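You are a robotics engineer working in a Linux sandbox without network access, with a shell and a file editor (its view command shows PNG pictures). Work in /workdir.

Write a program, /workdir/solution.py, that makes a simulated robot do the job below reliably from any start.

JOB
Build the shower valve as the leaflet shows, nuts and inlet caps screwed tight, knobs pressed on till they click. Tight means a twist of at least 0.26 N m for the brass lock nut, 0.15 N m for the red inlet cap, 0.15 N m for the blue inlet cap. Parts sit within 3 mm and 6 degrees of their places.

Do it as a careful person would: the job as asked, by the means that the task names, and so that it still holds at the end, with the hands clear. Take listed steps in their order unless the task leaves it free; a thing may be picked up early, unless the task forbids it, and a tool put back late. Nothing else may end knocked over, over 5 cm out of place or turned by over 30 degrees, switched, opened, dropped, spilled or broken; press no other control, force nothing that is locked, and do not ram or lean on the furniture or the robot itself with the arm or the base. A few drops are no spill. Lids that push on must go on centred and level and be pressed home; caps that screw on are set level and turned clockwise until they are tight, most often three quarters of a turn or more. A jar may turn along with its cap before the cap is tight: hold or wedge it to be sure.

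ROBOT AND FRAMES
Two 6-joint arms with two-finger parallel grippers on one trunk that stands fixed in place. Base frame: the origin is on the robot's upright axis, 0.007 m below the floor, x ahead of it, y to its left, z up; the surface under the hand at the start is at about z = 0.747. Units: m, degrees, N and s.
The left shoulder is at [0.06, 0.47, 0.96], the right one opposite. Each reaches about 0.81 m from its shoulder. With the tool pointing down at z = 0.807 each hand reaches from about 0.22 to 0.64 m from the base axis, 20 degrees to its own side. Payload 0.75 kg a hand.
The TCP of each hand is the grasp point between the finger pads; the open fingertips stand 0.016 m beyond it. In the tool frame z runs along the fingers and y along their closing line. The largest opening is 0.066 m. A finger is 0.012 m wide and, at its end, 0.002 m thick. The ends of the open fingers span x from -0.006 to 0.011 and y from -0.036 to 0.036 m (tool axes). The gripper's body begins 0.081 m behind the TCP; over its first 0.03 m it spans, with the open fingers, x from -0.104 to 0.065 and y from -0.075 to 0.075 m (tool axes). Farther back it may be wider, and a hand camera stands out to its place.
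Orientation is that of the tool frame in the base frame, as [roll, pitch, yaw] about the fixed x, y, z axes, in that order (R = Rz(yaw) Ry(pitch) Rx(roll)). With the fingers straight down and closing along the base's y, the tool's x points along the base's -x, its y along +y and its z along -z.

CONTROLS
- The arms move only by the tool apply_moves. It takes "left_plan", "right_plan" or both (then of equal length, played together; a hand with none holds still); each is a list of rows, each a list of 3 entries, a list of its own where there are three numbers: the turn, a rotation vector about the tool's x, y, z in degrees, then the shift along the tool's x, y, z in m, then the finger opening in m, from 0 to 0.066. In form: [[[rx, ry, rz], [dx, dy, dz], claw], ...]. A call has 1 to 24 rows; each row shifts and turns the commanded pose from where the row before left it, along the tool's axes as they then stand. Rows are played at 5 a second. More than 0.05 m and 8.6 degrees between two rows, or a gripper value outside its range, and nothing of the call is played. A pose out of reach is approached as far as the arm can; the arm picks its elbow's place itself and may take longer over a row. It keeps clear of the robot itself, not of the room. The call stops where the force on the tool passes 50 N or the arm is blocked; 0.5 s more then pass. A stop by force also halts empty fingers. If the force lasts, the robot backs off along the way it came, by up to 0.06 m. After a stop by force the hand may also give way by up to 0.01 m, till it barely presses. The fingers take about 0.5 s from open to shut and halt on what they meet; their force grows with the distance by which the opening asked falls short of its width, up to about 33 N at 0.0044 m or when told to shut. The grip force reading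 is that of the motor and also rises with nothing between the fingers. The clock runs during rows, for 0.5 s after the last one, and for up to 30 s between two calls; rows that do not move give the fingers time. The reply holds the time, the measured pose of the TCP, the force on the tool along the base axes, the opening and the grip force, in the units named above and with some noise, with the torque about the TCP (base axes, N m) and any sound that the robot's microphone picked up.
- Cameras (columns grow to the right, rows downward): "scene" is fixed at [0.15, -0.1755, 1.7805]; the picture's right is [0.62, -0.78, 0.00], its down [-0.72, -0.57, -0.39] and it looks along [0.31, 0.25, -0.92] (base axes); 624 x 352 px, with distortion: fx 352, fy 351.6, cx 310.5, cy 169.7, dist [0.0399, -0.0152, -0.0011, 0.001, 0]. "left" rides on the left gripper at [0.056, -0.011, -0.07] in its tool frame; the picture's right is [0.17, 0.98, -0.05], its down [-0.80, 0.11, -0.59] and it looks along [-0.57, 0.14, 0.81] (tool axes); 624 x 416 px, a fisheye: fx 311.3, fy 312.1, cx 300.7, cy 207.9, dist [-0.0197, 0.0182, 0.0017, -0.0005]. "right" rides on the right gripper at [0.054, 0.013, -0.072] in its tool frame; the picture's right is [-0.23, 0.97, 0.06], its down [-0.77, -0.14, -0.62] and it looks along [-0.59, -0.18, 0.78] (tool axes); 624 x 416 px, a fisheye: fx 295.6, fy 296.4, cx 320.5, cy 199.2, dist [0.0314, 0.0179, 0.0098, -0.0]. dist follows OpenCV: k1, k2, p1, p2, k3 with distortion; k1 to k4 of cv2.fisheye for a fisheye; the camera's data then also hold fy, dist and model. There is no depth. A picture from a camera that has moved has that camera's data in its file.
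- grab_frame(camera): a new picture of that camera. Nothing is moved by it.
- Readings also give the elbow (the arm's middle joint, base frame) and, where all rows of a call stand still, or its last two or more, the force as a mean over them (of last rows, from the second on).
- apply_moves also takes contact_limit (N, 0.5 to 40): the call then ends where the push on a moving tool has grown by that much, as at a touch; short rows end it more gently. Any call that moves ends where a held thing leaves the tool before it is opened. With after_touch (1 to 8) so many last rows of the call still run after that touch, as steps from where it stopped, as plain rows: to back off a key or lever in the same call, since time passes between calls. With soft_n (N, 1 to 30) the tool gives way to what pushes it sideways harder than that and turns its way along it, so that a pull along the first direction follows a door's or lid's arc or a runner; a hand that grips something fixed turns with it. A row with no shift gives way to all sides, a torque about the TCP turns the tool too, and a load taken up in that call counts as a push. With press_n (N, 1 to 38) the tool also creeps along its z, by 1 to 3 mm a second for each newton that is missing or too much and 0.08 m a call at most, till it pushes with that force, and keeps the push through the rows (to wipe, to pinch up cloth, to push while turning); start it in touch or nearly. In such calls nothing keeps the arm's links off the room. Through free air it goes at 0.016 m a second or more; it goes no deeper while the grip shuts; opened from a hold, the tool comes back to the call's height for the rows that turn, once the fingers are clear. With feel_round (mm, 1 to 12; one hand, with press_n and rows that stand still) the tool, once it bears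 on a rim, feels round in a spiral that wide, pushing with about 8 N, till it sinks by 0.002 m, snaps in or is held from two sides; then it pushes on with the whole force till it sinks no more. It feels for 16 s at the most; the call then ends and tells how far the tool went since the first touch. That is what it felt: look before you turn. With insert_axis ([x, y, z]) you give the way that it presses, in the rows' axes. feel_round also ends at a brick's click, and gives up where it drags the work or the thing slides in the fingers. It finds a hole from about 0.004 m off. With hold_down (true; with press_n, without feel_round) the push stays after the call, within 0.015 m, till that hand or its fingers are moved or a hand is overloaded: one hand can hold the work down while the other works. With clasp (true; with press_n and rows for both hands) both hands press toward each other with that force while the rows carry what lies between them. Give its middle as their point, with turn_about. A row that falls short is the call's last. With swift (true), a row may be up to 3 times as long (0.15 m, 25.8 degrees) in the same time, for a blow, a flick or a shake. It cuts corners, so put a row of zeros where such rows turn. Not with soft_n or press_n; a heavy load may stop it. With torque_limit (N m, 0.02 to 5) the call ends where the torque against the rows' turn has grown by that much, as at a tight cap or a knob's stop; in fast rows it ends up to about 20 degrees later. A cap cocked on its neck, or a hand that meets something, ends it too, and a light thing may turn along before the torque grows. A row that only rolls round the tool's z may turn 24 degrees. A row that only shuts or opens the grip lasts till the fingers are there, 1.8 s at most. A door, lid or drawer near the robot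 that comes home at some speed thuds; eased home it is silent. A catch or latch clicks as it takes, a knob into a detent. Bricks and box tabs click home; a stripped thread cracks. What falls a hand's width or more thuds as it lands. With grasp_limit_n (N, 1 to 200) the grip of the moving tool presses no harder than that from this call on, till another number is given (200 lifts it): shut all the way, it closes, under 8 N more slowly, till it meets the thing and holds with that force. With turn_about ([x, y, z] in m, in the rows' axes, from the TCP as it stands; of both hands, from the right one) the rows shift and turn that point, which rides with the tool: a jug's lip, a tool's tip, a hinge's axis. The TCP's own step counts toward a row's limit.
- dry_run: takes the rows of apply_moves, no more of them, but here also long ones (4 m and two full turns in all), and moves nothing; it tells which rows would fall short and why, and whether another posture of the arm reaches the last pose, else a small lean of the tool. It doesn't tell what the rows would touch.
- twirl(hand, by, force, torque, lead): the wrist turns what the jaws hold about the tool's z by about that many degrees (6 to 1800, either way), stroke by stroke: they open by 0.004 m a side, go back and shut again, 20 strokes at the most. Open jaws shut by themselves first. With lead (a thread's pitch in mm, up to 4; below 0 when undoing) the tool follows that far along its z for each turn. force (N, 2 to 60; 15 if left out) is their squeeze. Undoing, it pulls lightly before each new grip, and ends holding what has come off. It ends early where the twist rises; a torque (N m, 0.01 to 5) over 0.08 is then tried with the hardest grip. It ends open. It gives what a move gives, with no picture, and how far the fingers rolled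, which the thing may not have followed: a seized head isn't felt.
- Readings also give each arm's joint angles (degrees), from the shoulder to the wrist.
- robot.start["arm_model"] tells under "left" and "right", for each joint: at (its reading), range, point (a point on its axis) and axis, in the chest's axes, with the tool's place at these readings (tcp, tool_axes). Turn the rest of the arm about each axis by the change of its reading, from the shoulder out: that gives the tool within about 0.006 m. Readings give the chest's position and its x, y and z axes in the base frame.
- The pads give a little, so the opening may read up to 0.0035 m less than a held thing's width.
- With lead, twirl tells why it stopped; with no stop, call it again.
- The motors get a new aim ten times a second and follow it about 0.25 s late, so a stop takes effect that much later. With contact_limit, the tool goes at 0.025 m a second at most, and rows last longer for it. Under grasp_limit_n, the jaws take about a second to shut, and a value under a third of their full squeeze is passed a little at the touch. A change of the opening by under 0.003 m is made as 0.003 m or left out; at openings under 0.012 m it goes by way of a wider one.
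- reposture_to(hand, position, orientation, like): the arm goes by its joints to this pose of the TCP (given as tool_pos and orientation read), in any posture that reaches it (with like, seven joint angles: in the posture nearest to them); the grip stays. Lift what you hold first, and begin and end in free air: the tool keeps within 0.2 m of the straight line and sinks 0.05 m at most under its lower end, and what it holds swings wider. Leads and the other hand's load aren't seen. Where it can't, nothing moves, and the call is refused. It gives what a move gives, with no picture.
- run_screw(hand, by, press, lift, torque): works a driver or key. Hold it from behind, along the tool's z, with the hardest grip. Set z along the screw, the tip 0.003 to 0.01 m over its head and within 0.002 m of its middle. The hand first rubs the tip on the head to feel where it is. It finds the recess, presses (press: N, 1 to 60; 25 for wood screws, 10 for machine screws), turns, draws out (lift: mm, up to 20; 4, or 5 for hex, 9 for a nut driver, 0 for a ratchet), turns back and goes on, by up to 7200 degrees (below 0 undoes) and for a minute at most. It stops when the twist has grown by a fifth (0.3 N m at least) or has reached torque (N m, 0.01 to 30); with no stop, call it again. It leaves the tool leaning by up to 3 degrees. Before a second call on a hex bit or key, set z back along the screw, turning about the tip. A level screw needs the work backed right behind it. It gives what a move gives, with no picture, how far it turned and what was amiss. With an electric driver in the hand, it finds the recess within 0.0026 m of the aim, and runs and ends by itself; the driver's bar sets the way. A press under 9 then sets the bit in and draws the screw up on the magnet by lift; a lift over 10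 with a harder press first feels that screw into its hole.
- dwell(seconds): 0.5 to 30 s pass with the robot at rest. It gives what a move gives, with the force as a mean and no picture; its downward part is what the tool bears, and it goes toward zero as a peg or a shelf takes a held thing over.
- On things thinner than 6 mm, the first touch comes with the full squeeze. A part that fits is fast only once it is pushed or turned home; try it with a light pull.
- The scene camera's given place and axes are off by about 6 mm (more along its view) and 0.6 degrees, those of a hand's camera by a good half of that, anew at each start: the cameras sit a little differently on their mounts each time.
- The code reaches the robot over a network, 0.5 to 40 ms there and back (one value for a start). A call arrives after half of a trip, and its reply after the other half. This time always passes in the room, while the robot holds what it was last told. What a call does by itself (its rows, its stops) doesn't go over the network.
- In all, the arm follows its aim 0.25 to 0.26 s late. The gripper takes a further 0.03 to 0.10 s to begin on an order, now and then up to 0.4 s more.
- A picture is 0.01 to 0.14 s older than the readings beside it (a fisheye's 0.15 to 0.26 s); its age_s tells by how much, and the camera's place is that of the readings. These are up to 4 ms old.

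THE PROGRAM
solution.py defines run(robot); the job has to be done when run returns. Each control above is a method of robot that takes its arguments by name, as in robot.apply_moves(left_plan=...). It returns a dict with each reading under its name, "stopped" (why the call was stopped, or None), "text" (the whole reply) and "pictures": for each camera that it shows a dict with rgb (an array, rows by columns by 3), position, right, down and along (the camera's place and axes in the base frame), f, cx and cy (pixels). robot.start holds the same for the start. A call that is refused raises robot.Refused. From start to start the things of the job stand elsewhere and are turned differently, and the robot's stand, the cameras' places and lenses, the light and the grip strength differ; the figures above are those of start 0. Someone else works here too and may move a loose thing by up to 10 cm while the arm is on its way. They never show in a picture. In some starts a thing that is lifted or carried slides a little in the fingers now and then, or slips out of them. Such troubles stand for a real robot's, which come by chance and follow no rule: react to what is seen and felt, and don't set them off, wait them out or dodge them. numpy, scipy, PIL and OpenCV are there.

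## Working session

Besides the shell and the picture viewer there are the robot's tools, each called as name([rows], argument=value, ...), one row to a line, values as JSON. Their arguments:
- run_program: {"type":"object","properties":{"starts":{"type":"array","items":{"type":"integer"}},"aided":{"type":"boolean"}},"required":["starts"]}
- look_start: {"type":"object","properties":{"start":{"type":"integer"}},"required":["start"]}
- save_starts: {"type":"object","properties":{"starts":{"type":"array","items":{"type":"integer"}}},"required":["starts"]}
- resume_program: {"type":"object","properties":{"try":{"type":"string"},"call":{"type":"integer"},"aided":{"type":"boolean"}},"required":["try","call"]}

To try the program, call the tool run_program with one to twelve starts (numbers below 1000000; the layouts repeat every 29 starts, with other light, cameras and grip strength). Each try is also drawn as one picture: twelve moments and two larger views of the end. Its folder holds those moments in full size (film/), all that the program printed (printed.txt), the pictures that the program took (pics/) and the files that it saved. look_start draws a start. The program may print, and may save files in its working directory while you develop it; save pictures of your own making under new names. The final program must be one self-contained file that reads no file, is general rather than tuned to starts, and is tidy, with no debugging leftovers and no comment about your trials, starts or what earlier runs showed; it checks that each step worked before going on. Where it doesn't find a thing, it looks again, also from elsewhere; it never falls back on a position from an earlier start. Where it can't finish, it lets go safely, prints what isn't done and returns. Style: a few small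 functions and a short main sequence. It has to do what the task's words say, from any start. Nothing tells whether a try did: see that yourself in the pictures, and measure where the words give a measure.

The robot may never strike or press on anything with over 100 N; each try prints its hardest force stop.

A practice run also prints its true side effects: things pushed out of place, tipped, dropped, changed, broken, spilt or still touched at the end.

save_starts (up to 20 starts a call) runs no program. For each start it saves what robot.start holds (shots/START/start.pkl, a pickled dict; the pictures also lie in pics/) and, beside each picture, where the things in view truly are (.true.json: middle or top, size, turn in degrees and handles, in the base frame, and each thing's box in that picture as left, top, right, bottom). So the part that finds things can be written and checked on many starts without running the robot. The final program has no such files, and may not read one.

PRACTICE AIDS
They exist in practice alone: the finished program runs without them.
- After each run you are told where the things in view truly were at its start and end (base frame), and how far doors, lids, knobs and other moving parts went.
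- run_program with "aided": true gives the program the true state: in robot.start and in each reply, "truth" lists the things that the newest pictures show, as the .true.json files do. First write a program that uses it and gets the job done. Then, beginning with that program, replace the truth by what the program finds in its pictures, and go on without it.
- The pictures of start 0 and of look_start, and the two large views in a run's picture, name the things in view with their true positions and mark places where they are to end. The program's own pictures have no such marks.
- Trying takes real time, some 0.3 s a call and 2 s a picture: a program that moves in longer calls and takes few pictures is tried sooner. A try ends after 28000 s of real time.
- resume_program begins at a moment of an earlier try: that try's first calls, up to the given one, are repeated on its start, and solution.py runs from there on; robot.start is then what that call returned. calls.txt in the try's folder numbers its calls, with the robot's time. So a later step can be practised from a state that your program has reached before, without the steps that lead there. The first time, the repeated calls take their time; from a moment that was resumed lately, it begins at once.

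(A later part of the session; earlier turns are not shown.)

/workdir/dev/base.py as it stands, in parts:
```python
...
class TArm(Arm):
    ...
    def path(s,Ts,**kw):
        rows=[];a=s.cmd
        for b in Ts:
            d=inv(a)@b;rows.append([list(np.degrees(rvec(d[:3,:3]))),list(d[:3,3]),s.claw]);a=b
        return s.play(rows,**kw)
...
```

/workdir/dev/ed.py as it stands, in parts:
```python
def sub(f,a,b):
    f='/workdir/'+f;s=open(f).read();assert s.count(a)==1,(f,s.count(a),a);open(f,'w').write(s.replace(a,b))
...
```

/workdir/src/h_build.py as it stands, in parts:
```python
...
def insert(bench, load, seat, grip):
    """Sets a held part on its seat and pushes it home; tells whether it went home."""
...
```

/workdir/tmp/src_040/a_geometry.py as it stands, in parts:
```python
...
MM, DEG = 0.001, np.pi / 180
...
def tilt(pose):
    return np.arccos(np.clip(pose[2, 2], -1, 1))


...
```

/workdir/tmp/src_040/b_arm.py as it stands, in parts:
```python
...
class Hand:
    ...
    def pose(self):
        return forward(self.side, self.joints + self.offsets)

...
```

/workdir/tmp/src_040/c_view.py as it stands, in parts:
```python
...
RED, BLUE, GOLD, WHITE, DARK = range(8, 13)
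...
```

```bash
cd /workdir && cat src/e_parts.py
```

```text
# ---------------------------------------------------------------- loose parts

RING = np.array([turn(UP * angle * DEG)[:, 0] for angle in range(0, 360, 15)])


@dataclass(frozen=True)
class Kind:
    """A sort of part, in nominal millimetres.

    It has drums (radius, foot, top), further rims (radius, height) and rings of paint (hue, radius, height);
    a bore goes right through it, a mouth is open at its foot only.
    """
    name: str
    height: float
    drums: tuple
    rims: tuple
    paint: tuple
    bore: float = 0
    mouth: float = 0

    @cached_property
    def radius(self):
        return max(drum[0] for drum in self.drums)

    @cached_property
    def circles(self):
        circles = [(radius, end) for radius, *ends in self.drums for end in ends] + list(self.rims)
        rounds = [outline(*discs([(0, 0)], *circle), 0.6 + self.radius / 20) for circle in circles]
        points, normals = (np.concatenate(column) for column in zip(*rounds))
        return points, np.cross(UP, normals)

    @cached_property
    def spots(self):
        return (np.concatenate([radius * RING + height * UP for _, radius, height in self.paint]),
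                np.repeat([hue for hue, *_ in self.paint], len(RING)))

    def hides(self, points, eye):
        """Which points, given in the part's frame, it hides from the eye."""
        rays = eye - points
        nearest = -(points * rays)[:, :2].sum(1) / (length(rays[:, :2]) ** 2 + 1e-9)
        covered = np.zeros(len(points), bool)
        for radius, foot, top in self.drums:
            ends = np.clip((np.array([[foot + 0.2], [top - 0.2]]) - points[:, 2]) / (rays[:, 2] + 1e-9), 0, 1)
            passing = points + rays * np.clip(nearest, ends.min(0), ends.max(0))[:, None]
            covered |= (ends[0] != ends[1]) & (length(passing[:, :2]) < radius - 0.05)
        leaving = points + rays * (self.height - points[:, 2:]) / (rays[:, 2:] + 1e-9)
        return covered & (np.maximum(length(points[:, :2]), length(leaving[:, :2])) > self.bore + 0.05)

    def edges(self, eye):
        points, tangents = ([column] for column in self.circles)
        for radius, foot, top in self.drums:
            if length(eye[:2]) > radius + 0.12 * abs(eye[2]):
                heights = np.arange(foot + 1, top - 0.5, length(eye - UP * top) / length(eye[:2]))
                for angle in np.arctan2(eye[1], eye[0]) + np.arccos(radius / length(eye[:2])) * np.array([-1, 1]):
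                    points.append(heights[:, None] * UP + radius * turn(UP * angle)[:, 0])
                    tangents.append(0 * points[-1] + UP)
        points, tangents = np.concatenate(points), np.concatenate(tangents)
        shown = ~self.hides(points, eye)
        return points[shown], tangents[shown]


STRAINER = Kind('strainer', 39, ((6.7, 0.5, 37.3),),
                ((6.7, 2.8), (6.7, 12.2), (6.7, 14.2), (6.7, 23.7), (6.7, 25.5), (6.7, 35.4), (5.8, 38.3)),
                ((WHITE, 3, 39), (DARK, 6.5, 31), (DARK, 6.5, 19)))
RED_CAP, BLUE_CAP = (Kind(name, 26, ((13.2, 0, 24.7),), ((12.3, 26), (10.5, 0)), ((hue, 8, 26), (hue, 13.2, 12)),
                          mouth=10.5) for name, hue in (('red cap', RED), ('blue cap', BLUE)))
CARTRIDGE = ((10.25, 1, 37), (7.4, 37.5, 59), (4.3, 60.2, 72))
FLOW = Kind('flow cartridge', 73, CARTRIDGE, ((10.25, 8), (3.05, 73)),
            ((BLUE, 10.3, 25), (BLUE, 8.8, 37.5), (GOLD, 7.4, 50)))
THERMOSTAT = Kind('thermostat cartridge', 73, CARTRIDGE, ((3.05, 73),),
                  ((GOLD, 10.3, 34), (GOLD, 8.8, 37.5), (GOLD, 7.4, 50)))
NUT = Kind('lock nut', 15, ((16.5, 0, 14.7),), ((8, 15), (13.7, 0)), ((GOLD, 12, 15), (GOLD, 16.5, 8)))
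STOP_RING = Kind('stop ring', 10, ((12.9, 0, 9.8),), ((7.8, 10), (7.8, 0)), ((GOLD, 10.4, 10),), 7.8)
SLEEVE = Kind('sleeve', 44, ((22.7, 0, 21.3), (20.1, 22, 43.9)), ((18, 44), (20.7, 0)), ((DARK, 8, 44),))
TRIM_RING = Kind('trim ring', 9, ((27, 0, 7),), ((21.1, 9), (21.1, 0)), ((DARK, 24, 9),), 21.1)
FLOW_KNOB, HEAT_KNOB = (Kind(name, top, ((20.7, 0, top - 2),), ((18.9, top), (12.1, top)), ((hue, 8, top),))
                        for name, top, hue in (('flow knob', 26, WHITE), ('temperature knob', 34, RED)))


@dataclass(eq=False)
class Part:
    """A part; the origin of its pose is the middle of its foot. Its host is the body, if that may hide some of it."""
    kind: Kind
    pose: np.ndarray
    size: float
    score: float = 0
    host: Body = None

    def exposed(self, points, eye):
        if not self.host:
            return np.ones(len(points), bool)
        return ~self.host.hides(carry(self.pose, points * self.size), carry(self.pose, eye))

    def edges(self, eye):
        points, tangents = self.kind.edges(eye / self.size)
        shown = self.exposed(points, eye)
        return points[shown] * self.size, tangents[shown]

    def at(self, height):
        return carry(self.pose, UP * height * self.size)

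    @property
    def middle(self):
        return self.at(self.kind.height / 2)

    @cached_property
    def skin(self):
        return carry(self.pose, self.kind.circles[0][::3] * self.size)

    def resting(self, rest, ground):
        """The part turned as given, with its middle over a point of the ground that it rests on."""
        half, upright = self.kind.height / 2 * self.size, abs(rest[2, 2])
        middle = ground + UP * (half * upright + self.kind.radius * self.size * np.sqrt(max(0, 1 - upright ** 2)))
        return replace(self, pose=frame(rest, middle - half * rest[:, 2]))

    def pattern(self, view, camera):
        """The pixels at which the part should show in a view, and the cue expected at each."""
        relative = inverse(camera) @ self.pose
        eye = inverse(relative)[:3, 3]
        points, tangents = self.edges(eye)
        pixels, normals = view.trace(carry(relative, points), tangents @ relative[:3, :3].T)
        directions = np.round(np.arctan2(normals[:, 1], normals[:, 0]) * 8 / np.pi).astype(int) % 8
        spots, hues = self.kind.spots
        shown = ~self.kind.hides(spots, eye / self.size) & self.exposed(spots, eye)
        shown &= (hues < WHITE) | (tilt(self.pose) < 45 * DEG)  # light and shade differ on a fallen part
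        return np.r_[pixels, view.pixels(carry(relative, spots[shown] * self.size))], np.r_[directions, hues[shown]]

    def likeness(self, view):
        """How well its edges and hues agree with a view, and how much of it is in sight."""
        pixels, cues = self.pattern(view, view.camera)
        values, shown = look_up(view.cues, cues, pixels), sample(view.free, pixels) > 0.5
        edges, hues = (values[some].sum() / max(some.sum(), 1) for some in (shown & (cues < 8), shown & (cues >= 8)))
        return 0.75 * edges + 0.25 * (hues if any(cues >= 8) else edges), shown.sum() / max(len(shown), 1)

    def shows_other_end(self, view):
        """Whether the end that faces the camera looks like the other one: only a mouth is darker than its brim."""
        facing = unit(view.camera[:3, 3] - self.middle) @ self.pose[:3, 2]
        if not self.kind.mouth or abs(facing) < 0.35:
            return False
        rings = np.multiply.outer([0.3, 0.6, 1.07], self.kind.mouth * RING) + UP * self.kind.height * (facing > 0)
        light = sample(view.image, view.pixels(carry(inverse(view.camera) @ self.pose, rings * self.size))).max(2) + 5
        return (np.percentile(light[:2], 20) < 0.86 * np.percentile(light[2], 20)) == (facing > 0)

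    def fitted(self, views, reaches, shift, lean):
        """The part moved onto the edges in the views, by about so much at most."""
        centre = UP * self.kind.height / 2 * self.size

        def edges(eye):
            points, tangents = self.edges(eye + centre)
            return points - centre, tangents

        doubt = np.r_[shift * np.ones(3), lean, lean, lean]
        pose = fit_edges(views, self.pose @ frame(at=centre), edges, reaches, doubt)[0]
        return replace(self, pose=pose @ frame(at=-centre))

    def best_shift(self, view, camera, shifts):
        """The part moved by whichever of the shifts suits the view best, with a score for that."""
        pixels, cues = (column[::3] for column in self.pattern(view, camera))
        here, there = (view.pixels(carry(inverse(camera), self.middle + offset)) for offset in (0, shifts))
        weights = np.where(cues < 8, 1 / max(np.sum(cues < 8), 1), 0.25 / max(np.sum(cues >= 8), 1))
        scores = look_up(view.loose_cues, cues, pixels + (there - here)[:, None]) @ weights
        return replace(self, pose=nudged(self.pose, shifts[scores.argmax()]), score=scores.max())

    def refound(self, view, lean, poses=None, span=8 * MM):
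        """The part's best fit in a close view, searched within span of its line of sight or of the given poses."""
        camera = view.camera
        ray, shifts = unit(self.middle - camera[:3, 3]), grid(span, 0.5 * MM) @ camera[:3, :3].T
        poses = poses or [nudged(self.pose, ray * depth * MM) for depth in (-8, -4, 0, 4, 8)]
        guesses = ranked(replace(self, pose=pose).best_shift(view, camera, shifts) for pose in poses)[:8]
        fits = [guess.fitted([view], (6, 4, 3, 2, 2, 1.5), 3 * MM, lean) for guess in guesses]
        fits = [replace(fit, score=fit.likeness(view)[0]) for fit in fits + [self.fitted([view], (2, 1.5), MM, lean)]]
        return max(fits, key=lambda fit: fit.score - min(0.15, 14 * length(fit.middle - self.middle)))

    @cached_property
    def posts(self):
        """Upright cylinders (x, y, radius, top) that cover the part."""
        slant = np.sin(tilt(self.pose))
        return [(*centre[:2], radius * self.size, centre[2] + radius * self.size * slant + 1 * MM)
                for radius, foot, top in self.kind.drums
                for centre in map(self.at, np.linspace(foot, top, int((top - foot) * slant / 6) + 2))]


def grid(half, step):
    """Level shifts on a square grid."""
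    return np.array(list(itertools.product(*[np.arange(-half, half + step / 2, step)] * 2, [0])))


def look_up(maps, cues, pixels):
    columns, rows = np.moveaxis((pixels + 0.5).astype(int), -1, 0)
    return maps[cues, rows.clip(0, maps.shape[1] - 1), columns.clip(0, maps.shape[2] - 1)] / np.float32(100)


def ranked(parts):
    return sorted(parts, key=lambda part: -part.score)


def sightings(view, kind, rests, body):
    """The likeliest places of a kind of part on the table in one view, resting in any of the given ways."""
    camera, within, part = view.camera, grid(18 * MM, 1.5 * MM), Part(kind, frame(), body.size)
    nodes = grid(0.72, 36 * MM) + [0.5, 0, body.pose[2, 3] + 5 * MM]
    reach = np.min([length((nodes - shoulder)[:, :2]) for shoulder in SHOULDER.values()], 0)
    nodes = nodes[(reach < 0.8) & (nodes[:, 0] > TRUNK_FRONT + 0.03)]
    seen = carry(inverse(camera), nodes + UP * 15 * MM)
    nodes = nodes[(length(seen) < SIGHT) & (sample(cv2.blur(view.free, (21, 21)), view.pixels(seen)) > 0.2)]
    found = ranked(part.resting(rest, node).best_shift(view, camera, within) for rest in rests for node in nodes)
    found = itertools.islice(itertools.filterfalse(body.buries, found), 12 + len(rests) // 2)
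    found = [part.fitted([view], (4, 3, 2, 2, 1.5), 5 * MM, 5 * DEG) for part in found]
    return [replace(part, score=np.prod(part.likeness(view))) for part in found]


def in_sight(part, views, body):
    return [view for view in views if length(part.middle - view.camera[:3, 3]) < SIGHT
            and not body.hides([part.middle], view.camera[:3, 3])[0] and part.likeness(view)[1] > 0.6]


def confirmed(part, views, body):
    """The part fitted to all the views that show its place, scored by how well they agree."""
    views = in_sight(part, views, body)
    if not views:
        return replace(part, score=0)
    part = part.fitted(views, (6, 4, 3), 6 * MM, 5 * DEG)
    scores = sorted(part.fitted([view], (3, 2, 1.5), 2 * MM, 2 * DEG).likeness(view)[0] for view in views)
    return replace(part, score=np.average([0.45] + scores, weights=np.r_[0.3, np.linspace(1, 0.5, len(views))[::-1]]))


def distinct(parts, others=()):
    """The best of the parts that overlap neither each other nor the others."""
    kept = []
    for part in ranked(parts):
        axis = np.linspace(part.at(part.kind.height / 6), part.at(part.kind.height * 5 / 6), 5)[:, None]
        if all(length((axis - np.linspace(other.at(0), other.at(other.kind.height), 7))[..., :2]).min()
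               > 0.6 * (part.kind.radius + other.kind.radius) * part.size for other in [*others, *kept]):
            kept.append(part)
    return kept
```

```bash
cd /workdir && cat src/f_bench.py src/g_handling.py
```

```text
# ---------------------------------------------------------------- the bench

KIT = {'left': {STRAINER: 2, RED_CAP: 1, BLUE_CAP: 1, FLOW: 2, THERMOSTAT: 1, NUT: 3, STOP_RING: 1},
       'right': {SLEEVE: 3, TRIM_RING: 3, FLOW_KNOB: 2, HEAT_KNOB: 1}}
STANDING = [np.eye(3)]
PROPPED = [turn(UP * yaw * DEG) @ turn(Y * 17 * DEG) for yaw in range(0, 360, 45)]
FALLEN = [turn(UP * yaw * DEG) @ turn(Y * np.pi / 2) for yaw in range(0, 360, 12)] + [turn(Y * np.pi)]


class Bench:
    """The hands, the body and what is known of the parts and of the free places on the table."""

    def __init__(self, robot):
        self.hands = [Hand(robot, side) for side in SHOULDER]
        self.hand, self.body = self.hands[1], None
        self.loose, self.missing, self.failed_grips = [], [], []
        self.places = grid(0.6, 0.015) + [0.5, 0, 0]
        self.plain = np.zeros(len(self.places))

    @property
    def table(self):
        return self.body.pose[2, 3]

    @property
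    def roof(self):
        """A height above everything that stands on the table."""
        return self.table + max(85, *(slab[5] for slab in self.body.slabs)) * self.body.size + 20 * MM

    def clearance(self, points, *ignored):
        """How far the points, coming down from above, stay from all but the ignored parts and their seats."""
        def counts(centre):
            return all(length(centre[:2] - part.middle[:2]) > 5 * MM for part in ignored)

        points = points[points[:, 2] < self.roof]
        local = carry(inverse(self.body.pose), points) / self.body.size
        slabs = [slab for slab in self.body.slabs if counts(self.body.spot(slab[:2], 0)[:3, 3])]
        slabs = np.array([PLATE, BLOCK] + slabs).T[..., None]
        gaps = [np.maximum(beside(local, slabs), local[:, 2] - slabs[5]) * self.body.size]
        posts = np.array([post for part in self.loose if counts(part.middle) for post in part.posts])
        if len(posts):
            sideways = length(points[:, :2] - posts[:, None, :2]) - posts[:, 2:3]
            gaps.append(np.maximum(sideways, points[:, 2] - posts[:, 3:]))
        return np.concatenate(gaps).min(initial=0.1)

    def park(self):
        self.hand.travel(pointing([0.3, 0.9 * SHOULDER[self.hand.side][1], 1.0], 0), 0.95)

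    def use(self, hand):
        """Makes this the working hand, with the other one out of its way."""
        if hand is not self.hand:
            self.park()
        self.hand = hand

    def nearest_hand(self, point):
        return min(self.hands, key=lambda hand: length(point - SHOULDER[hand.side]) - 0.12 * (hand is self.hand))

    def go(self, pose, load=np.zeros((0, 3))):
        """Takes the hand, with the points of its load, over everything else to the pose."""
        points = np.r_[hull(OPEN), load]
        self.hand.travel(pose, self.roof - min((points @ end[2, :3]).min() for end in (self.hand.pose, pose)))

    def look_at(self, point, distance, yaw=0, lean=0):
        """A picture of a point from above everything else."""
        hand = self.hand
        poses = [vantage(hand, point, distance, hand.bearing(point) + share * yaw * DEG, more * DEG)
                 for share in (1, 0.5, 0) for more in sorted(range(-30, 55, 5), key=lambda more: abs(more - lean))]
        poses = [nudged(pose, UP * max(0, self.roof - carry(pose, hull(OPEN))[:, 2].min())) for pose in poses]
        self.go(next(filter(hand.reaches, poses), hand.pose))
        if hand.claw not in (0, OPEN):
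            hand.grip(OPEN)
        return hand.look()

    def lookout(self, tool, point, load=np.zeros((0, 3))):
        """The lowest free pose above a tool pose, and one beside it from which the camera faces the point."""
        points, camera = np.r_[hull(OPEN), load], tool @ self.hand.mount
        ray = camera[:3, :3] @ [0, -0.3, 1]
        for rise in np.arange(0.02, 0.2, 0.01):
            way = point - camera[:3, 3] - UP * rise
            aside = way - ray * way[2] / min(ray[2], -0.3)
            above, aside = nudged(tool, UP * rise), aside * [1, 1, 0]
            poses = [above] + list(itertools.takewhile(self.hand.reaches, line(above, nudged(above, aside))))
            if min(self.clearance(carry(pose, np.r_[points, hull(0)])) for pose in poses) > 13 * MM:
                break
        return above, poses[-1]

    def refit_body(self, view):
        """Corrects the body's pose by a view; tells whether the body is about where it was."""
        def fit(edges, yaw, reach):
            guess = frame(at=pivot) @ frame(turn(UP * yaw * DEG)) @ frame(at=-pivot) @ level
            reaches = [each for each in (16, 12, 9, 7, 5, 4, 3, 2, 1.5) if each <= reach]
            pose, share, _ = fit_edges([view], guess, edges, reaches, [2 * MM] * 3 + [0.1 * DEG] * 2 + [1 * DEG])
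            return share - abs(gap(pose, level)) @ [3, 3, 15, 0, 0, 0.6], pose

        level, pivot = nudged(self.body.pose, 0, swing(self.body.pose[:3, 2], UP)), view.tool[:3, 3]
        starts = [(0, 5)] + [(yaw, 16) for yaw in (0, -4, 4, -8, 8, -12)]
        merit, pose = fit(self.body.edges, *starts[0])
        if merit < 0.62:
            merit, pose = max((fit(self.body.all_edges, *start) for start in starts), key=lambda pair: pair[0])
        if merit > 0.3:
            self.body.pose = pose
        return merit > 0.3

    def seek_body(self):
        """Looks for the body anew, wherever it was moved to; tells whether it is found."""
        for yaw, lean in ((0, 10), (30, 20), (-30, 20)):
            view = self.look_at(self.body.pose[:3, 3], 0.33, yaw, lean)
            pose, share, _ = find_body(view, self.body, 0.15, np.arange(0, 360, 6) * DEG)
            if share > 0.5:
                self.body.pose = nudged(pose, 0, swing(pose[:3, 2], UP))
                return True
        return False

    def scan(self, points, yaw=0):
        """Pictures of these points of the table."""
        views = [self.look_at(np.r_[point[:2], self.table], 0.28, yaw) for point in points]
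        for view in views:
            self.plain = np.maximum(self.plain, view.plain_round(self.places + UP * self.table))
        return views

    def scan_side(self, yaw=0):
        """Pictures of the working hand's side of the table."""
        x, side = self.body.pose[0, 3], np.sign(SHOULDER[self.hand.side][1])
        return self.scan([(max(x + ahead, 0.24), side * aside) for ahead, aside in (
            (0.16, 0.04), (0.17, 0.23), (0.17, 0.43), (0.02, 0.42), (0.02, 0.21), (-0.13, 0.16), (-0.13, 0.38))], yaw)

    def spot_parts(self, views, wanted, rests):
        """The best new sightings of the wanted kinds, up to the wanted number of each."""
        found = []
        for kind in wanted:
            guesses = [part for view in views for part in sightings(view, kind, rests, self.body) if part.score > 0.45]
            found += [confirmed(part, views, self.body) for part in distinct(guesses, self.loose)[:14]]
        found = distinct([part for part in found if part.score > 0.5], self.loose)
        return [part for kind, count in wanted.items() for part in [one for one in found if one.kind == kind][:count]]

    def examine(self, part):
        """The part as it shows from near by, in whichever way it rests there."""
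        def seen_from(guess, *yaws):
            return best_rest(guess, [above] + [self.look_at(guess.middle, 0.21, yaw, 25) for yaw in yaws], self.body)

        self.use(self.nearest_hand(part.middle))
        above = self.look_at(part.middle, 0.2)
        best = seen_from(part)
        if best.score < 0.72 or tilt(best.pose) > 5 * DEG:
            best = seen_from(part, 60, -60)
        if best.score > 0.5 and abs(best.pose[2, 2]) < 0.5:
            end_on = (np.arctan2(best.pose[1, 2], best.pose[0, 2]) - self.hand.bearing(best.middle)) / DEG % 180
            best = seen_from(best, end_on, end_on - 180)
        return best

    def searches(self, kind):
        """Sightings of a kind of part, looked for round where one was last seen and then all over the table."""
        for gone in [part for part in self.missing if part.kind == kind][::-1]:
            self.use(self.nearest_hand(gone.middle))
            heading = turn(UP * self.hand.bearing(gone.middle))
            views = self.scan(gone.middle + np.array([(-0.12, 0, 0), (-0.02, 0.08, 0), (-0.02, -0.08, 0)]) @ heading.T)
            for rests in (STANDING, FALLEN):
                yield from self.spot_parts(views, {kind: 2}, rests)
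        for yaw, hand in itertools.product((25, -35), sorted(self.hands, key=lambda hand: kind not in KIT[hand.side])):
            self.use(hand)
            views = self.scan_side(yaw)
            for rests in (STANDING, FALLEN):
                yield from self.spot_parts(views, {kind: 2}, rests)

    def known(self, kind):
        return [part for part in self.loose if part.kind == kind]

    def locate(self, kind):
        """A loose part of this kind, as it shows just now; the one that was handled or found last comes first."""
        for part in itertools.chain(self.known(kind)[:1], self.searches(kind)):
            seen, known = self.examine(part), part in self.loose
            if known:
                self.loose.remove(part)
            if seen.score > 0.58:
                self.loose.insert(0, seen)
            if seen.score > 0.58 and seen.kind == kind:
                return seen
            if known:
                self.missing.append(part)
        raise Trouble(f'no {kind.name} is found')

    def survey(self):
        """Finds the body, calibrates both hands on it, and notes the parts and the free places between them."""
        sights = []
        for count, hand in enumerate(self.hands, 1):
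            self.use(hand)
            self.body = self.body or first_sight(hand)
            calibrate(self.body, hand, self.hands[:count], sights)
        for hand in self.hands[::-1]:
            self.use(hand)
            self.loose += self.spot_parts(self.scan_side(), KIT[hand.side], STANDING)
        known = [part.middle for part in self.loose] + list(carry(self.body.pose, self.body.points * self.body.size))
        border = cv2.convexHull(np.float32(known)[:, :2].copy())
        inside = [cv2.pointPolygonTest(border, tuple(place[:2]), False) > 0 for place in self.places]
        self.places, self.plain = self.places[inside], self.plain[inside]

    def free_places(self, part, goal):
        """Looks over the middle of the table, and returns places to set a part down on its way to the goal."""
        self.scan([(0.38, 0), (0.48, -0.08), (0.48, 0.08)])
        room, found = np.hypot(part.kind.radius, part.kind.height / 3) * part.size + 6 * MM, []
        places = self.places[self.plain > room] + UP * (self.table + 3 * MM)
        for place in sorted(places, key=lambda place: length(place - part.middle) + 1.5 * length(place - goal.middle)):
            if self.clearance(place[None], part) > room + 10 * MM and all(length(place - old) > 0.04 for old in found):
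                found.append(place)
        return found[:10]


def best_rest(part, views, body):
    """The best fit to the views of a part of this shape that rests near its place, on any of its faces."""
    def judged(guess):
        fit = replace(guess, host=body).fitted(views, (8, 6, 4, 3, 2, 2), 6 * MM, 8 * DEG)
        singles = [fit.fitted([view], (3, 2, 1.5), 1 * MM, 1 * DEG) for view in views]
        scores = [one.likeness(view)[0] - 0.25 * one.shows_other_end(view) for one, view in zip(singles, views)]
        slant = tilt(fit.pose) / DEG
        oddness = 0.03 * (slant > 5) + 0.03 * (slant > 120) + 0.5 * (slant > 30 and body.buries(fit))
        return replace(fit, score=np.mean(scores) - oddness)

    ground = np.r_[part.middle[:2], body.pose[2, 3] + 5 * MM]
    guesses = [part] + [part.resting(rest, ground) for rest in STANDING + PROPPED + FALLEN]
    guesses = [guess.best_shift(views[0], views[0].camera, grid(20 * MM, 1 * MM)) for guess in guesses]
    best = ranked(map(judged, guesses[:2] + ranked(guesses[2:])[:13]))[0]
    reversed_ends = best.pose @ frame(turn(Y * np.pi), UP * best.kind.height * best.size)
    twins = [replace(best, kind=kind) for kinds in KIT.values() for kind in kinds if kind.drums == best.kind.drums]
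    return ranked([best, *map(judged, twins), judged(replace(best, pose=reversed_ends))])[0]


# ---------------------------------------------------------------- handling

GRIP_HEIGHT = {STRAINER: 33, RED_CAP: 11, BLUE_CAP: 11, FLOW: 46, THERMOSTAT: 46, NUT: 7.5, STOP_RING: 5, SLEEVE: 29,
               TRIM_RING: 4, FLOW_KNOB: 11, HEAT_KNOB: 14}
LEANS = np.array(sorted(range(-176, 181, 4), key=abs)) * DEG


@dataclass(frozen=True)
class Grip:
    """How the fingers hold a part: turned round its axis, and leaning against it."""
    yaw: float
    lean: float

    def tool(self, part):
        place = frame(turn(swing(UP, part.pose[:3, 2])), part.at(GRIP_HEIGHT[part.kind]))
        pose = place @ pointing(np.zeros(3), self.yaw, self.lean)
        contact = np.array([np.clip(3 - 8 * pose[2, 0], 0, 7), 0, 13]) * MM
        return pose @ frame(at=-contact)


def grip_width(part):
    return 2 * part.size * min(radius for radius, foot, _ in part.kind.drums if foot < GRIP_HEIGHT[part.kind])


def grip_opening(part):
    return round(min(OPEN, grip_width(part) + 12 * MM), 3)


def grip_cost(bench, hand, part, grip, *ignored):
    """What speaks against a grip: being out of reach, near the joints' ends or other things, or having failed."""
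    pose = grip.tool(part)
    if pose[2, 2] > -0.42 or abs(pose[2, 1]) > 0.4:
        return np.inf
    margins = hand.margins(pose) / [15, 18, 27, 15, 22, 15]
    if margins.min() < 0 or hand.margins(nudged(pose, UP * 0.03)).min() < -2:
        return np.inf
    margins = np.r_[margins, hand.leeway(pose) / (20 * MM)]
    shape = hull(grip_opening(part))
    points = carry(pose, shape)
    if (points[:, 2] - 0.15 * (FINGERTIP - shape[:, 2])).min() < min(part.skin[:, 2].min() - 4 * MM, bench.table):
        return np.inf
    joints, room = joints_for(hand.side, pose), bench.clearance(points, part, *ignored)
    if room < -5 * MM or margins.min() < 0:
        return np.inf
    failures = sum(length(gap(pose, failed) * np.repeat([30, 1.5], 3)) < 1 for failed in bench.failed_grips)
    return (np.sum(np.maximum(0, 1 - margins) ** 2) + 0.1 * abs(joints[[3, 5]]).sum() + 3 * abs(pose[2, 1])
            + 3 * max(0, 1 - room / (12 * MM)) ** 2 + 2 * (room < 3.5 * MM) + failures)


@dataclass
class Leg:
    """One carry of a part: to where, by which hand, and with which grips it is taken and set down."""
    cost: float = np.inf
    goal: Part = None
    hand: Hand = None
    taking: Grip = None
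    setting: Grip = None


def first_leg(bench, part, goal):
    """The start of the best way to a goal, if need be by stops that stand the part up or pass it to the other hand."""
    @cache
    def best_grip(hand, at, lean):
        grips = [Grip(hand.bearing(at.middle) + yaw * DEG, lean) for yaw in range(-180, 180, 10)]
        return min(((grip_cost(bench, hand, at, grip, part), grip) for grip in grips), key=lambda pair: pair[0])

    @cache
    def leg(start, end):
        best = Leg()
        for lean, hand in itertools.product(LEANS, bench.hands):
            slants = [abs(abs(lean) - tilt(at.pose)) for at in (start, end)]
            cost = sum(slants) + 0.3 * (hand is not bench.hand)
            if max(slants) < 66 * DEG and cost < best.cost and cost + best_grip(hand, start, lean)[0] < best.cost:
                (first, taking), (last, setting) = (best_grip(hand, at, lean) for at in (start, end))
                best = min(best, Leg(cost + first + last, end, hand, taking, setting), key=lambda way: way.cost)
        return best

    def total(way):
        return sum(leg(*pair).cost + 2 for pair in itertools.pairwise(way))

    ways = [(part, goal)]
    if total(ways[0]) > 6:
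        places = bench.free_places(part, goal)
        stands = [part.resting(np.eye(3), place) for place in places]
        ways += [(part, stand, goal) for stand in stands]
        if tilt(part.pose) > 45 * DEG and min(map(total, ways)) > 11:
            ways += [(part, part.resting(rest, place), stand, goal)
                     for place, stand in zip(places, stands) for rest in FALLEN[:-1:7]]
    way = min(ways, key=total)
    if total(way) == np.inf:
        raise Trouble(f'the {part.kind.name} cannot be reached')
    return leg(*way[:2])


def approach(bench, part, grip):
    """Takes the open hand to just above a part on the table, and returns the part as it shows from there."""
    above, aside = bench.lookout(grip.tool(part), part.middle)
    bench.go(aside)
    seen = part.refound(bench.hand.look(), 1 * DEG if tilt(part.pose) < 5 * DEG else 3 * DEG)
    if seen.score < 0.3:
        bench.failed_grips.append(grip.tool(part))
        raise Trouble(f'the {part.kind.name} no longer shows where it was')
    bench.hand.claw = grip_opening(part)
    bench.hand.settle(nudged(above, seen.middle - part.middle), 2 * MM, 2)
    return seen


def centred(held):
    """A part's pose in the tool frame, with its axis midway between the fingers."""
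    return nudged(held, -Y * held[1, 3], swing(held[:3, 2], held[:3, 2] * [1, 0, 1]))


def pick(bench, part, grip):
    """Picks a part up."""
    hand, seen = bench.hand, approach(bench, part, grip)
    above, tool = hand.pose, grip.tool(seen)
    if hand.settle(tool) < 12 * MM:
        hand.grip(0)
    if hand.claw or not 0.5 * grip_width(part) < hand.reading('width') < 2 * part.kind.radius * part.size + 3 * MM:
        bench.failed_grips.append(tool)
        raise Trouble(f'the fingers have missed the {part.kind.name}')
    load = Load(bench, seen, grip, centred(inverse(hand.pose) @ seen.pose))
    bench.loose.remove(part)
    hand.glide(above, step=0.01)
    load.inspect()
    return load


class Load:
    """A part in the working hand: where it was taken from, and its pose in the tool frame."""

    def __init__(self, bench, origin, grip, held):
        self.bench, self.hand, self.origin, self.grip, self.held = bench, bench.hand, origin, grip, held

    @property
    def part(self):
        return replace(self.origin, pose=self.hand.pose @ self.held, host=None)

    @property
    def points(self):
        return replace(self.origin, pose=self.held).skin

    def over(self, goal):
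        return self.part.middle[2] - goal.middle[2]

    def tool_for(self, goal, rise):
        """The tool pose that holds the part so high over a goal."""
        tool = self.grip.tool(goal)
        tool = nudged(tool, 0, swing((tool @ self.held)[:3, 2], goal.pose[:3, 2]))
        return nudged(tool, goal.pose[:3, 3] + UP * rise - (tool @ self.held)[:3, 3])

    def check(self):
        if self.hand.reading('width') < 3 * MM:
            self.bench.loose.insert(0, self.part)
            raise Trouble(f'the {self.origin.kind.name} has slipped out of the fingers')

    def inspect(self):
        """Looks how the part sits in the fingers, where it may have slid or swung; returns the rest of the picture."""
        view = self.hand.look()
        self.check()
        pads = frame(at=UP * FINGERTIP)
        poses = [view.tool @ pads @ frame(turn(Y * swung * DEG)) @ inverse(pads) @ self.held @ frame(at=UP * slid * MM)
                 for swung in range(-21, 22, 7) for slid in range(-20, 13, 4)]
        seen = replace(self.part, pose=view.tool @ self.held).refound(view, 3 * DEG, poses, 4 * MM)
        if seen.score > 0.45:
            self.held = centred(inverse(view.tool) @ seen.pose)
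        view.blank(seen.skin)
        return view

    def carry_to(self, goal, grip):
        """Takes the part to where the camera faces its goal, and looks."""
        self.grip = grip
        above, aside = self.bench.lookout(self.tool_for(goal, 0), goal.middle, self.points)
        self.bench.go(aside, self.points)
        view = self.inspect()
        self.hand.glide(above)
        return view

    def lower(self, goal, force, stir=0):
        """Lowers the part step by step; where it sticks, stirs it and pushes harder, up to the force or a click.

        Returns how far over the goal it has stayed.
        """
        push, self.hand.sounds = 0, ''
        while push <= force and self.over(goal) > -4 * MM and 'snap' not in self.hand.sounds:
            before = self.over(goal)
            pose = self.tool_for(goal, before - 5 * MM)
            radius = min(stir, 1 * MM + push * 0.15 * MM) * (push > 0 and before > 3 * MM)
            circle = [nudged(pose, radius * turn(UP * angle * DEG)[:, 0]) for angle in range(0, 361, 45) if radius]
            arrived = self.hand.move(*circle, pose, push=push, step=4 * MM, pause=2)
            self.check()
            if not arrived or self.hand.reading('wrist_force')[2] > 40:
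                break
            gain = before - self.over(goal)
            push = push + 5 if gain < 1.5 * MM else max(0, push - 5) if gain > 5 * MM else push
        short = self.over(goal)
        self.hand.relax()
        return short

    def release(self):
        """Opens the fingers, lifts them clear and returns the part as it was left."""
        part = self.part
        self.bench.loose.insert(0, part)
        self.hand.grip(grip_opening(part))
        self.hand.glide(nudged(self.hand.pose, UP * (part.skin[:, 2].max() + 0.03 - self.hand.pose[2, 3])), step=0.01)
        return part

    def set_down(self, goal, grip):
        self.carry_to(goal, grip)
        self.hand.settle(self.tool_for(goal, 14 * MM), 2 * MM)
        self.lower(replace(goal, pose=nudged(goal.pose, -UP * 6 * MM)), 0)
        self.release()
```

```bash
cd /workdir && cat src/h_build.py src/z_main.py; cat dev/t55.py
```

```text
# ---------------------------------------------------------------- the valve

@dataclass(frozen=True)
class Seat:
    """Where a part belongs: the heights of its foot (mm) on entering and at rest, and what makes it fast."""
    kind: Kind
    place: tuple
    entry: float
    height: float
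    force: float
    twist: float = 0
    clicks: bool = False

    @property
    def key(self):
        return self.kind, self.place

    def goal(self, body):
        return Part(self.kind, body.spot(self.place, body.fittings.get(self.key, self.height)), body.size, host=body)


LEAFLET = ([Seat(STRAINER, place, INLET_TOP, 13.5, 10) for place in INLETS]
           + [Seat(kind, place, 52.5, 36, 10, twist=0.15) for kind, place in zip((RED_CAP, BLUE_CAP), INLETS)]
           + [Seat(kind, place, BORE_TOP, 19, 25) for kind, place in zip((FLOW, THERMOSTAT, FLOW), BORES)]
           + [Seat(NUT, place, 80, 51.5, 10, twist=0.26) for place in BORES]
           + [Seat(STOP_RING, BORES[1], 92, 62.4, 20)]
           + [Seat(SLEEVE, place, 72, 34.4, 20) for place in BORES]
           + [Seat(TRIM_RING, place, 78, 56, 20) for place in BORES]
           + [Seat(kind, place, 92, 79.5, 20, clicks=True)
              for kind, place in zip((FLOW_KNOB, HEAT_KNOB, FLOW_KNOB), BORES)])
PITCH, THREAD, SNUG = 1.5, 5, 0.15


def insert(bench, load, seat, grip):
    """Sets a held part on its seat and pushes it home; tells whether it went home."""
    if not bench.refit_body(load.carry_to(seat.goal(bench.body), grip)):
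        if not bench.seek_body():
            return False
        bench.refit_body(load.carry_to(seat.goal(bench.body), grip))
    rise = (seat.entry + 6 - seat.height) * bench.body.size
    for extra in (0, 8, 8):
        load.hand.settle(load.tool_for(seat.goal(bench.body), rise + extra * MM), 2 * MM, 2)
        bench.refit_body(load.inspect())
        goal = seat.goal(bench.body)
        if load.hand.settle(load.tool_for(goal, rise - 2 * MM)) > 12 * MM:
            break
        if load.lower(goal, seat.force, 3.5 * MM) < 4.5 * MM or 'snap' in load.hand.sounds:
            return True
    return False


def face_seat(bench, seat, grip):
    """A close view of a seat, with the body found in it, and a free pose above the seat."""
    for _ in range(2):
        goal = seat.goal(bench.body)
        above, aside = bench.lookout(grip.tool(goal), goal.middle)
        bench.hand.claw = OPEN
        bench.go(aside)
        view = bench.hand.look()
        if bench.refit_body(view) or not bench.seek_body():
            break
    return view, nudged(above, seat.goal(bench.body).middle - goal.middle)


def sits_right(bench, seat, grip):
    """Whether the part shows on its seat: close up, or else from both sides."""
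    def shows(view):
        goal = seat.goal(bench.body)
        seen, ray = goal.refound(view, 2 * DEG), unit(goal.middle - view.camera[:3, 3])
        miss = seen.middle - goal.middle
        return seen.score > 0.42 and length(miss - 0.7 * ray * (miss @ ray)) < 3.5 * MM

    def side_view(yaw):
        view = bench.look_at(seat.goal(bench.body).middle, 0.19, yaw, -10)
        bench.refit_body(view)
        return view

    return shows(face_seat(bench, seat, grip)[0]) or all(shows(side_view(yaw)) for yaw in (50, -50))


def press(bench, seat, grip):
    """Presses on a knob's top with the fingertips until it clicks."""
    hand, knob = bench.hand, seat.goal(bench.body)
    tool = grip.tool(knob)
    tip = np.array([np.clip(3.5 - 40 * tool[2, 0], *FINGER[0, :2]) * MM, 0, FINGERTIP])
    tool = nudged(tool, knob.at(knob.kind.height) - carry(tool, tip))
    hand.claw = 0.014
    bench.go(nudged(tool, UP * 0.02))
    hand.settle(nudged(tool, UP * 0.009))
    Load(bench, knob, grip, inverse(tool) @ knob.pose).lower(knob, 35)
    hand.glide(nudged(tool, UP * 0.02), step=0.01)
    if 'snap' not in hand.sounds:
        raise Trouble(f'the {seat.kind.name} does not click')


def stroke(bench, hand, part, lean):
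    """The longest clockwise run of grips round a part, five degrees apart, that leave the arm room to work."""
    def roomy(grip):
        return (hand.margins(grip.tool(part)) > [0, 5, 10, 0, 0, 0]).all() and grip_cost(bench, hand, part, grip) < 3.2

    grips = [Grip(hand.bearing(part.middle) + yaw * DEG, lean) for yaw in range(150, -151, -5)]
    return max((list(run) for free, run in itertools.groupby(grips, roomy) if free), key=len, default=[])


def best_stroke(bench, seat):
    """The hand and the grips with which a part is best turned."""
    part = replace(seat.goal(bench.body), pose=bench.body.spot(seat.place, seat.height - THREAD / 2))
    strokes = {(hand, lean): stroke(bench, hand, part, lean * DEG) for hand in bench.hands for lean in range(0, 56, 5)}
    ways = [way for way, grips in strokes.items() if grips]
    if not ways:
        raise Trouble(f'there is no room to turn the {seat.kind.name}')
    hand, lean = max(ways, key=lambda way: min(len(strokes[way]), 24) + 2 * (way[0] is bench.hand) - way[1] / 4)
    return hand, strokes[hand, lean]


class Wrench:
    """A hand whose open fingers have come down round a seated part, with room to turn it."""

    def __init__(self, bench, seat):
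        self.bench, self.seat, (self.hand, self.grips) = bench, seat, best_stroke(bench, seat)
        self.at = self.middle = len(self.grips) // 2
        self.weight = 6
        bench.use(self.hand)
        _, above = face_seat(bench, seat, self.grips[self.at])
        self.hand.claw = grip_opening(self.part)
        for pose in (above, self.tool(self.at)):
            self.hand.settle(pose, 2 * MM, 2)

    @property
    def part(self):
        return self.seat.goal(self.bench.body)

    @property
    def way_home(self):
        return (SHOULDER[self.hand.side] - self.part.middle) * [1, 1, 0]

    def tool(self, index):
        return self.grips[index].tool(self.part)

    def swing_to(self, index, **options):
        way, self.at = range(self.at, index, 1 if index > self.at else -1), index
        self.hand.move(*map(self.tool, [*way[1:], index]), **options)

    def follow_body(self):
        """Finds the body anew; if it has turned along, it is held down harder from now on."""
        before = self.bench.body.pose
        if not self.bench.refit_body(self.hand.look()):
            raise Trouble('the valve body has shifted')
        if gap(before, self.bench.body.pose)[5] > 1.5 * DEG:
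            self.weight = min(self.weight + 5, 16)

    def draw_body(self):
        """Slides the body a little toward the arm."""
        self.hand.grip(0)
        self.hand.move(nudged(self.tool(self.at), 0.03 * unit(self.way_home)), push=2, step=3 * MM)
        self.hand.let_go()
        self.bench.seek_body()

    def advance(self, steps, push):
        """Turns the held part on and returns the twist, less what the friction of a slanting wrist may add."""
        if self.hand.reading('width') < 0.6 * grip_width(self.part):
            raise Trouble(f'the fingers are off the {self.seat.kind.name}')
        heights, seat = self.bench.body.fittings, self.seat
        heights[seat.key] = max(seat.height - THREAD, heights[seat.key] - PITCH * steps / 72)
        self.swing_to(self.at + steps, push=push, pause=2)
        grip = self.grips[self.at]
        slant = np.sin(grip.lean) * np.sin(grip.yaw - self.hand.bearing(self.part.middle))
        return self.hand.reading('moment')[2] - 0.3 * abs(slant)

    def twists(self):
        """Turns on and on, by short strokes and small steps once the part is snug, and tells each step's twist."""
        snug = False
        for _ in range(0, 400, np.clip(len(self.grips), 8, 20)):
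            self.swing_to(max(0, self.middle - 3) * snug)
            self.follow_body()
            self.hand.settle(self.tool(self.at))
            self.hand.grip(0)
            last, twists = len(self.grips) - 1, [0]
            while self.at < last:
                twists.append(self.advance(1, self.weight) if snug else self.advance(min(2, last - self.at), 3))
                yield twists[-1]
                if twists[-1] > SNUG:
                    snug, last = True, min(last, self.at + 4)
                    self.follow_body()
            snug = max(twists) > SNUG
            self.hand.relax()
            self.hand.grip(grip_opening(self.part))


def tighten(bench, seat):
    """Screws a part down until its twist is well over the one asked for, or has been over it several times."""
    wrench, proof = Wrench(bench, seat), 0
    for _ in range(2):
        if len(wrench.grips) < 10 and length(wrench.way_home) > 0.64:
            wrench.draw_body()
            wrench = Wrench(bench, seat)
    for twist in wrench.twists():
        proof += np.interp(twist - seat.twist, [0, 0.06, 0.21], [0, 0.1, 1])
        if proof >= 1:
            wrench.hand.let_go()
            face_seat(bench, seat, wrench.grips[wrench.middle])
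            return
    raise Trouble(f'the {seat.kind.name} does not get tight')


def push_home(bench, seat):
    """Takes a fresh hold high up on a cartridge, which may have slid in the fingers, and pushes it down once more."""
    wrench = Wrench(bench, seat)
    hand, part, grip = wrench.hand, wrench.part, wrench.grips[wrench.middle]
    hand.settle(nudged(grip.tool(part), UP * 7 * MM))
    hand.grip(0)
    Load(bench, part, grip, inverse(hand.pose) @ nudged(part.pose, UP * 3 * MM)).lower(part, seat.force)
    hand.let_go()


def place(bench, seat):
    """Brings a part one leg nearer to its seat; once it sits there, it counts as one of the body's fittings."""
    goal = seat.goal(bench.body)
    part = bench.locate(seat.kind)
    leg = first_leg(bench, part, goal)
    bench.use(leg.hand)
    load = pick(bench, part, leg.taking)
    if leg.goal is not goal:
        return load.set_down(leg.goal, leg.setting)
    if not insert(bench, load, seat, leg.setting):
        bench.failed_grips.append(leg.setting.tool(goal))
        load.set_down(load.origin, leg.taking)
        raise Trouble(f'the {seat.kind.name} does not go home')
    part = load.release()
    if not sits_right(bench, seat, leg.setting):
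        raise Trouble(f'the {seat.kind.name} does not sit right')
    if seat.clicks and 'snap' not in bench.hand.sounds:
        press(bench, seat, leg.setting)
    bench.loose.remove(part)
    bench.body.fittings[seat.key] = seat.height


def allot(bench, seat):
    """Chooses among like parts, so that the seat farthest from their arm gets the one nearest to the other arm."""
    other, own = (SHOULDER[side] for side in sorted(KIT, key=lambda side: seat.kind in KIT[side]))
    seats = [each for each in LEAFLET if each.kind == seat.kind and each.key not in bench.body.fittings]
    rank = sorted(seats, key=lambda each: -length(each.goal(bench.body).middle - own)).index(seat)
    chosen = sorted(bench.known(seat.kind), key=lambda part: length(part.middle - other))[:rank + 1][-1:]
    bench.loose.sort(key=lambda part: part not in chosen)


def mount(bench, seat):
    """One step of the leaflet, tried again where something goes wrong."""
    allot(bench, seat)
    for _ in range(10):
        try:
            if seat.key not in bench.body.fittings:
                place(bench, seat)
            if seat.key in bench.body.fittings:
                if seat.twist:
                    tighten(bench, seat)
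                elif seat.kind in (FLOW, THERMOSTAT):
                    push_home(bench, seat)
                return
        except Trouble as trouble:
            print(f'Trying again: {trouble}.')
            bench.hand.let_go()
            bench.seek_body()
    raise Trouble(f'the {seat.kind.name} is not fitted')


def run(robot):
    bench, undone = Bench(robot), list(LEAFLET)
    try:
        bench.survey()
        while undone:
            mount(bench, undone[0])
            undone.pop(0)
    except Trouble as trouble:
        print(f'Stopped: {trouble}. Not done:', ', '.join(seat.kind.name for seat in undone))
    bench.park()
"""regression: standing parts must stay standing"""
from lib import *
import collections
K={k.name:k for k in GRIP_HEIGHT};n=collections.Counter()
for run in sorted(glob.glob('/workdir/runs/03[47]_*')):
    run=os.path.basename(run)
    if run in('034_start53','034_start44'): continue
    bodies=list(entries(run,'bodies'));L=list(entries(run));F=list(entries(run,'fits'));used={f['call'] for f in F}|{b['call'] for b in bodies}
    for f in F:
        p,c=f['guess'],f['call']
        if f['who']!='examine' or f['fit'].score<0.58 or p.kind.name not in('strainer','sleeve','trim ring','flow knob'): continue
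        cs=[e['call'] for e in L if e['call']<=c][-3:]
        if used&set(cs[:2]) or cs[2]-cs[0]>12: cs=cs[-1:]
        body=([bodies[0]]+[b for b in bodies if b['call']<c])[-1]['body']
        q=best_rest(replace(p,kind=K[p.kind.name]),views(run,cs),body);n[p.kind.name]+=1
        if tilt(q.pose)>45*DEG: print(run,c,len(cs),p.kind.name,'%.2f -> %.2f t %d'%(f['fit'].score,q.score,tilt(q.pose)/DEG))
print(n)
```

```bash
cd /workdir && python - <<'EOF'
import sys; sys.path.insert(0,'dev')
from ed import sub
sub('src/e_parts.py',"""        shown &= (hues < WHITE) | (tilt(self.pose) < 45 * DEG)  # light and shade differ on a fallen part
""","""        shown &= (hues < WHITE) | (not self.lying)  # light and shade differ on a part that lies on its side
""")
sub('src/e_parts.py',"""        return 0.75 * edges + 0.25 * (hues if any(cues >= 8) else edges), shown.sum() / max(len(shown), 1)
""","""        score = edges if self.lying and all(cues < 8) else 0.75 * edges + 0.25 * hues
        return score, shown.sum() / max(len(shown), 1)
""")
sub('src/e_parts.py',"""    @cached_property
    def skin(self):""","""    @property
    def lying(self):
        return abs(self.pose[2, 2]) < 0.5

    @cached_property
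    def skin(self):""")
sub('src/f_bench.py',"if best.score > 0.5 and abs(best.pose[2, 2]) < 0.5:","if best.score > 0.5 and best.lying:")
EOF
head -20 dev/lib.py; cat dev/build.sh; cd dev && (time python t55.py)
```

```text
"""development only: loads the source pieces and records what a try sees"""
import glob,pickle,time,os,sys
os.environ.setdefault('OPENBLAS_NUM_THREADS','1')
for _f in sorted(glob.glob('/workdir/src/[a-y]_*.py')): exec(compile(open(_f).read(),_f,'exec'))
cv2.setNumThreads(1)
np.set_printoptions(precision=2,suppress=True,linewidth=200)
LOG=[];STATE={'tag':'','calls':0}
def extra(r):
    return [l for l in r['text'].split('\n') if not l.startswith(('left_','right_','chest','time','left joints allow','right joints allow','stops so far'))]
class Rec:
    def __init__(s,robot): s.r=robot;s.start=robot.start;s.Refused=robot.Refused
    def __getattr__(s,n):
        def f(**k):
            r=getattr(s.r,n)(**k);STATE['calls']+=1
            if n!='grab_frame':
                with open('moves.pks','ab') as f: pickle.dump((STATE['calls'],n,k,{a:b for a,b in r.items() if a not in ('pictures','text','truth')}),f)
            if 'truth' in r: STATE['truth']=r['truth']
            if 'time' in r: STATE['time']=r['time']
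            if n!='grab_frame' and extra(r): print('   #',STATE['calls'],' | '.join(extra(r)).replace('; the commanded pose is now the measured one','*'))
            return r
#!/bin/sh
cat /workdir/src/[a-z]_*.py > /workdir/solution.py && python -c "import ast;ast.parse(open('/workdir/solution.py').read())" && wc -l /workdir/solution.py
Counter({'trim ring': 75, 'sleeve': 68, 'strainer': 44, 'flow knob': 43})
real	5m8.117s
user	5m4.983s
sys	0m0.724s
```

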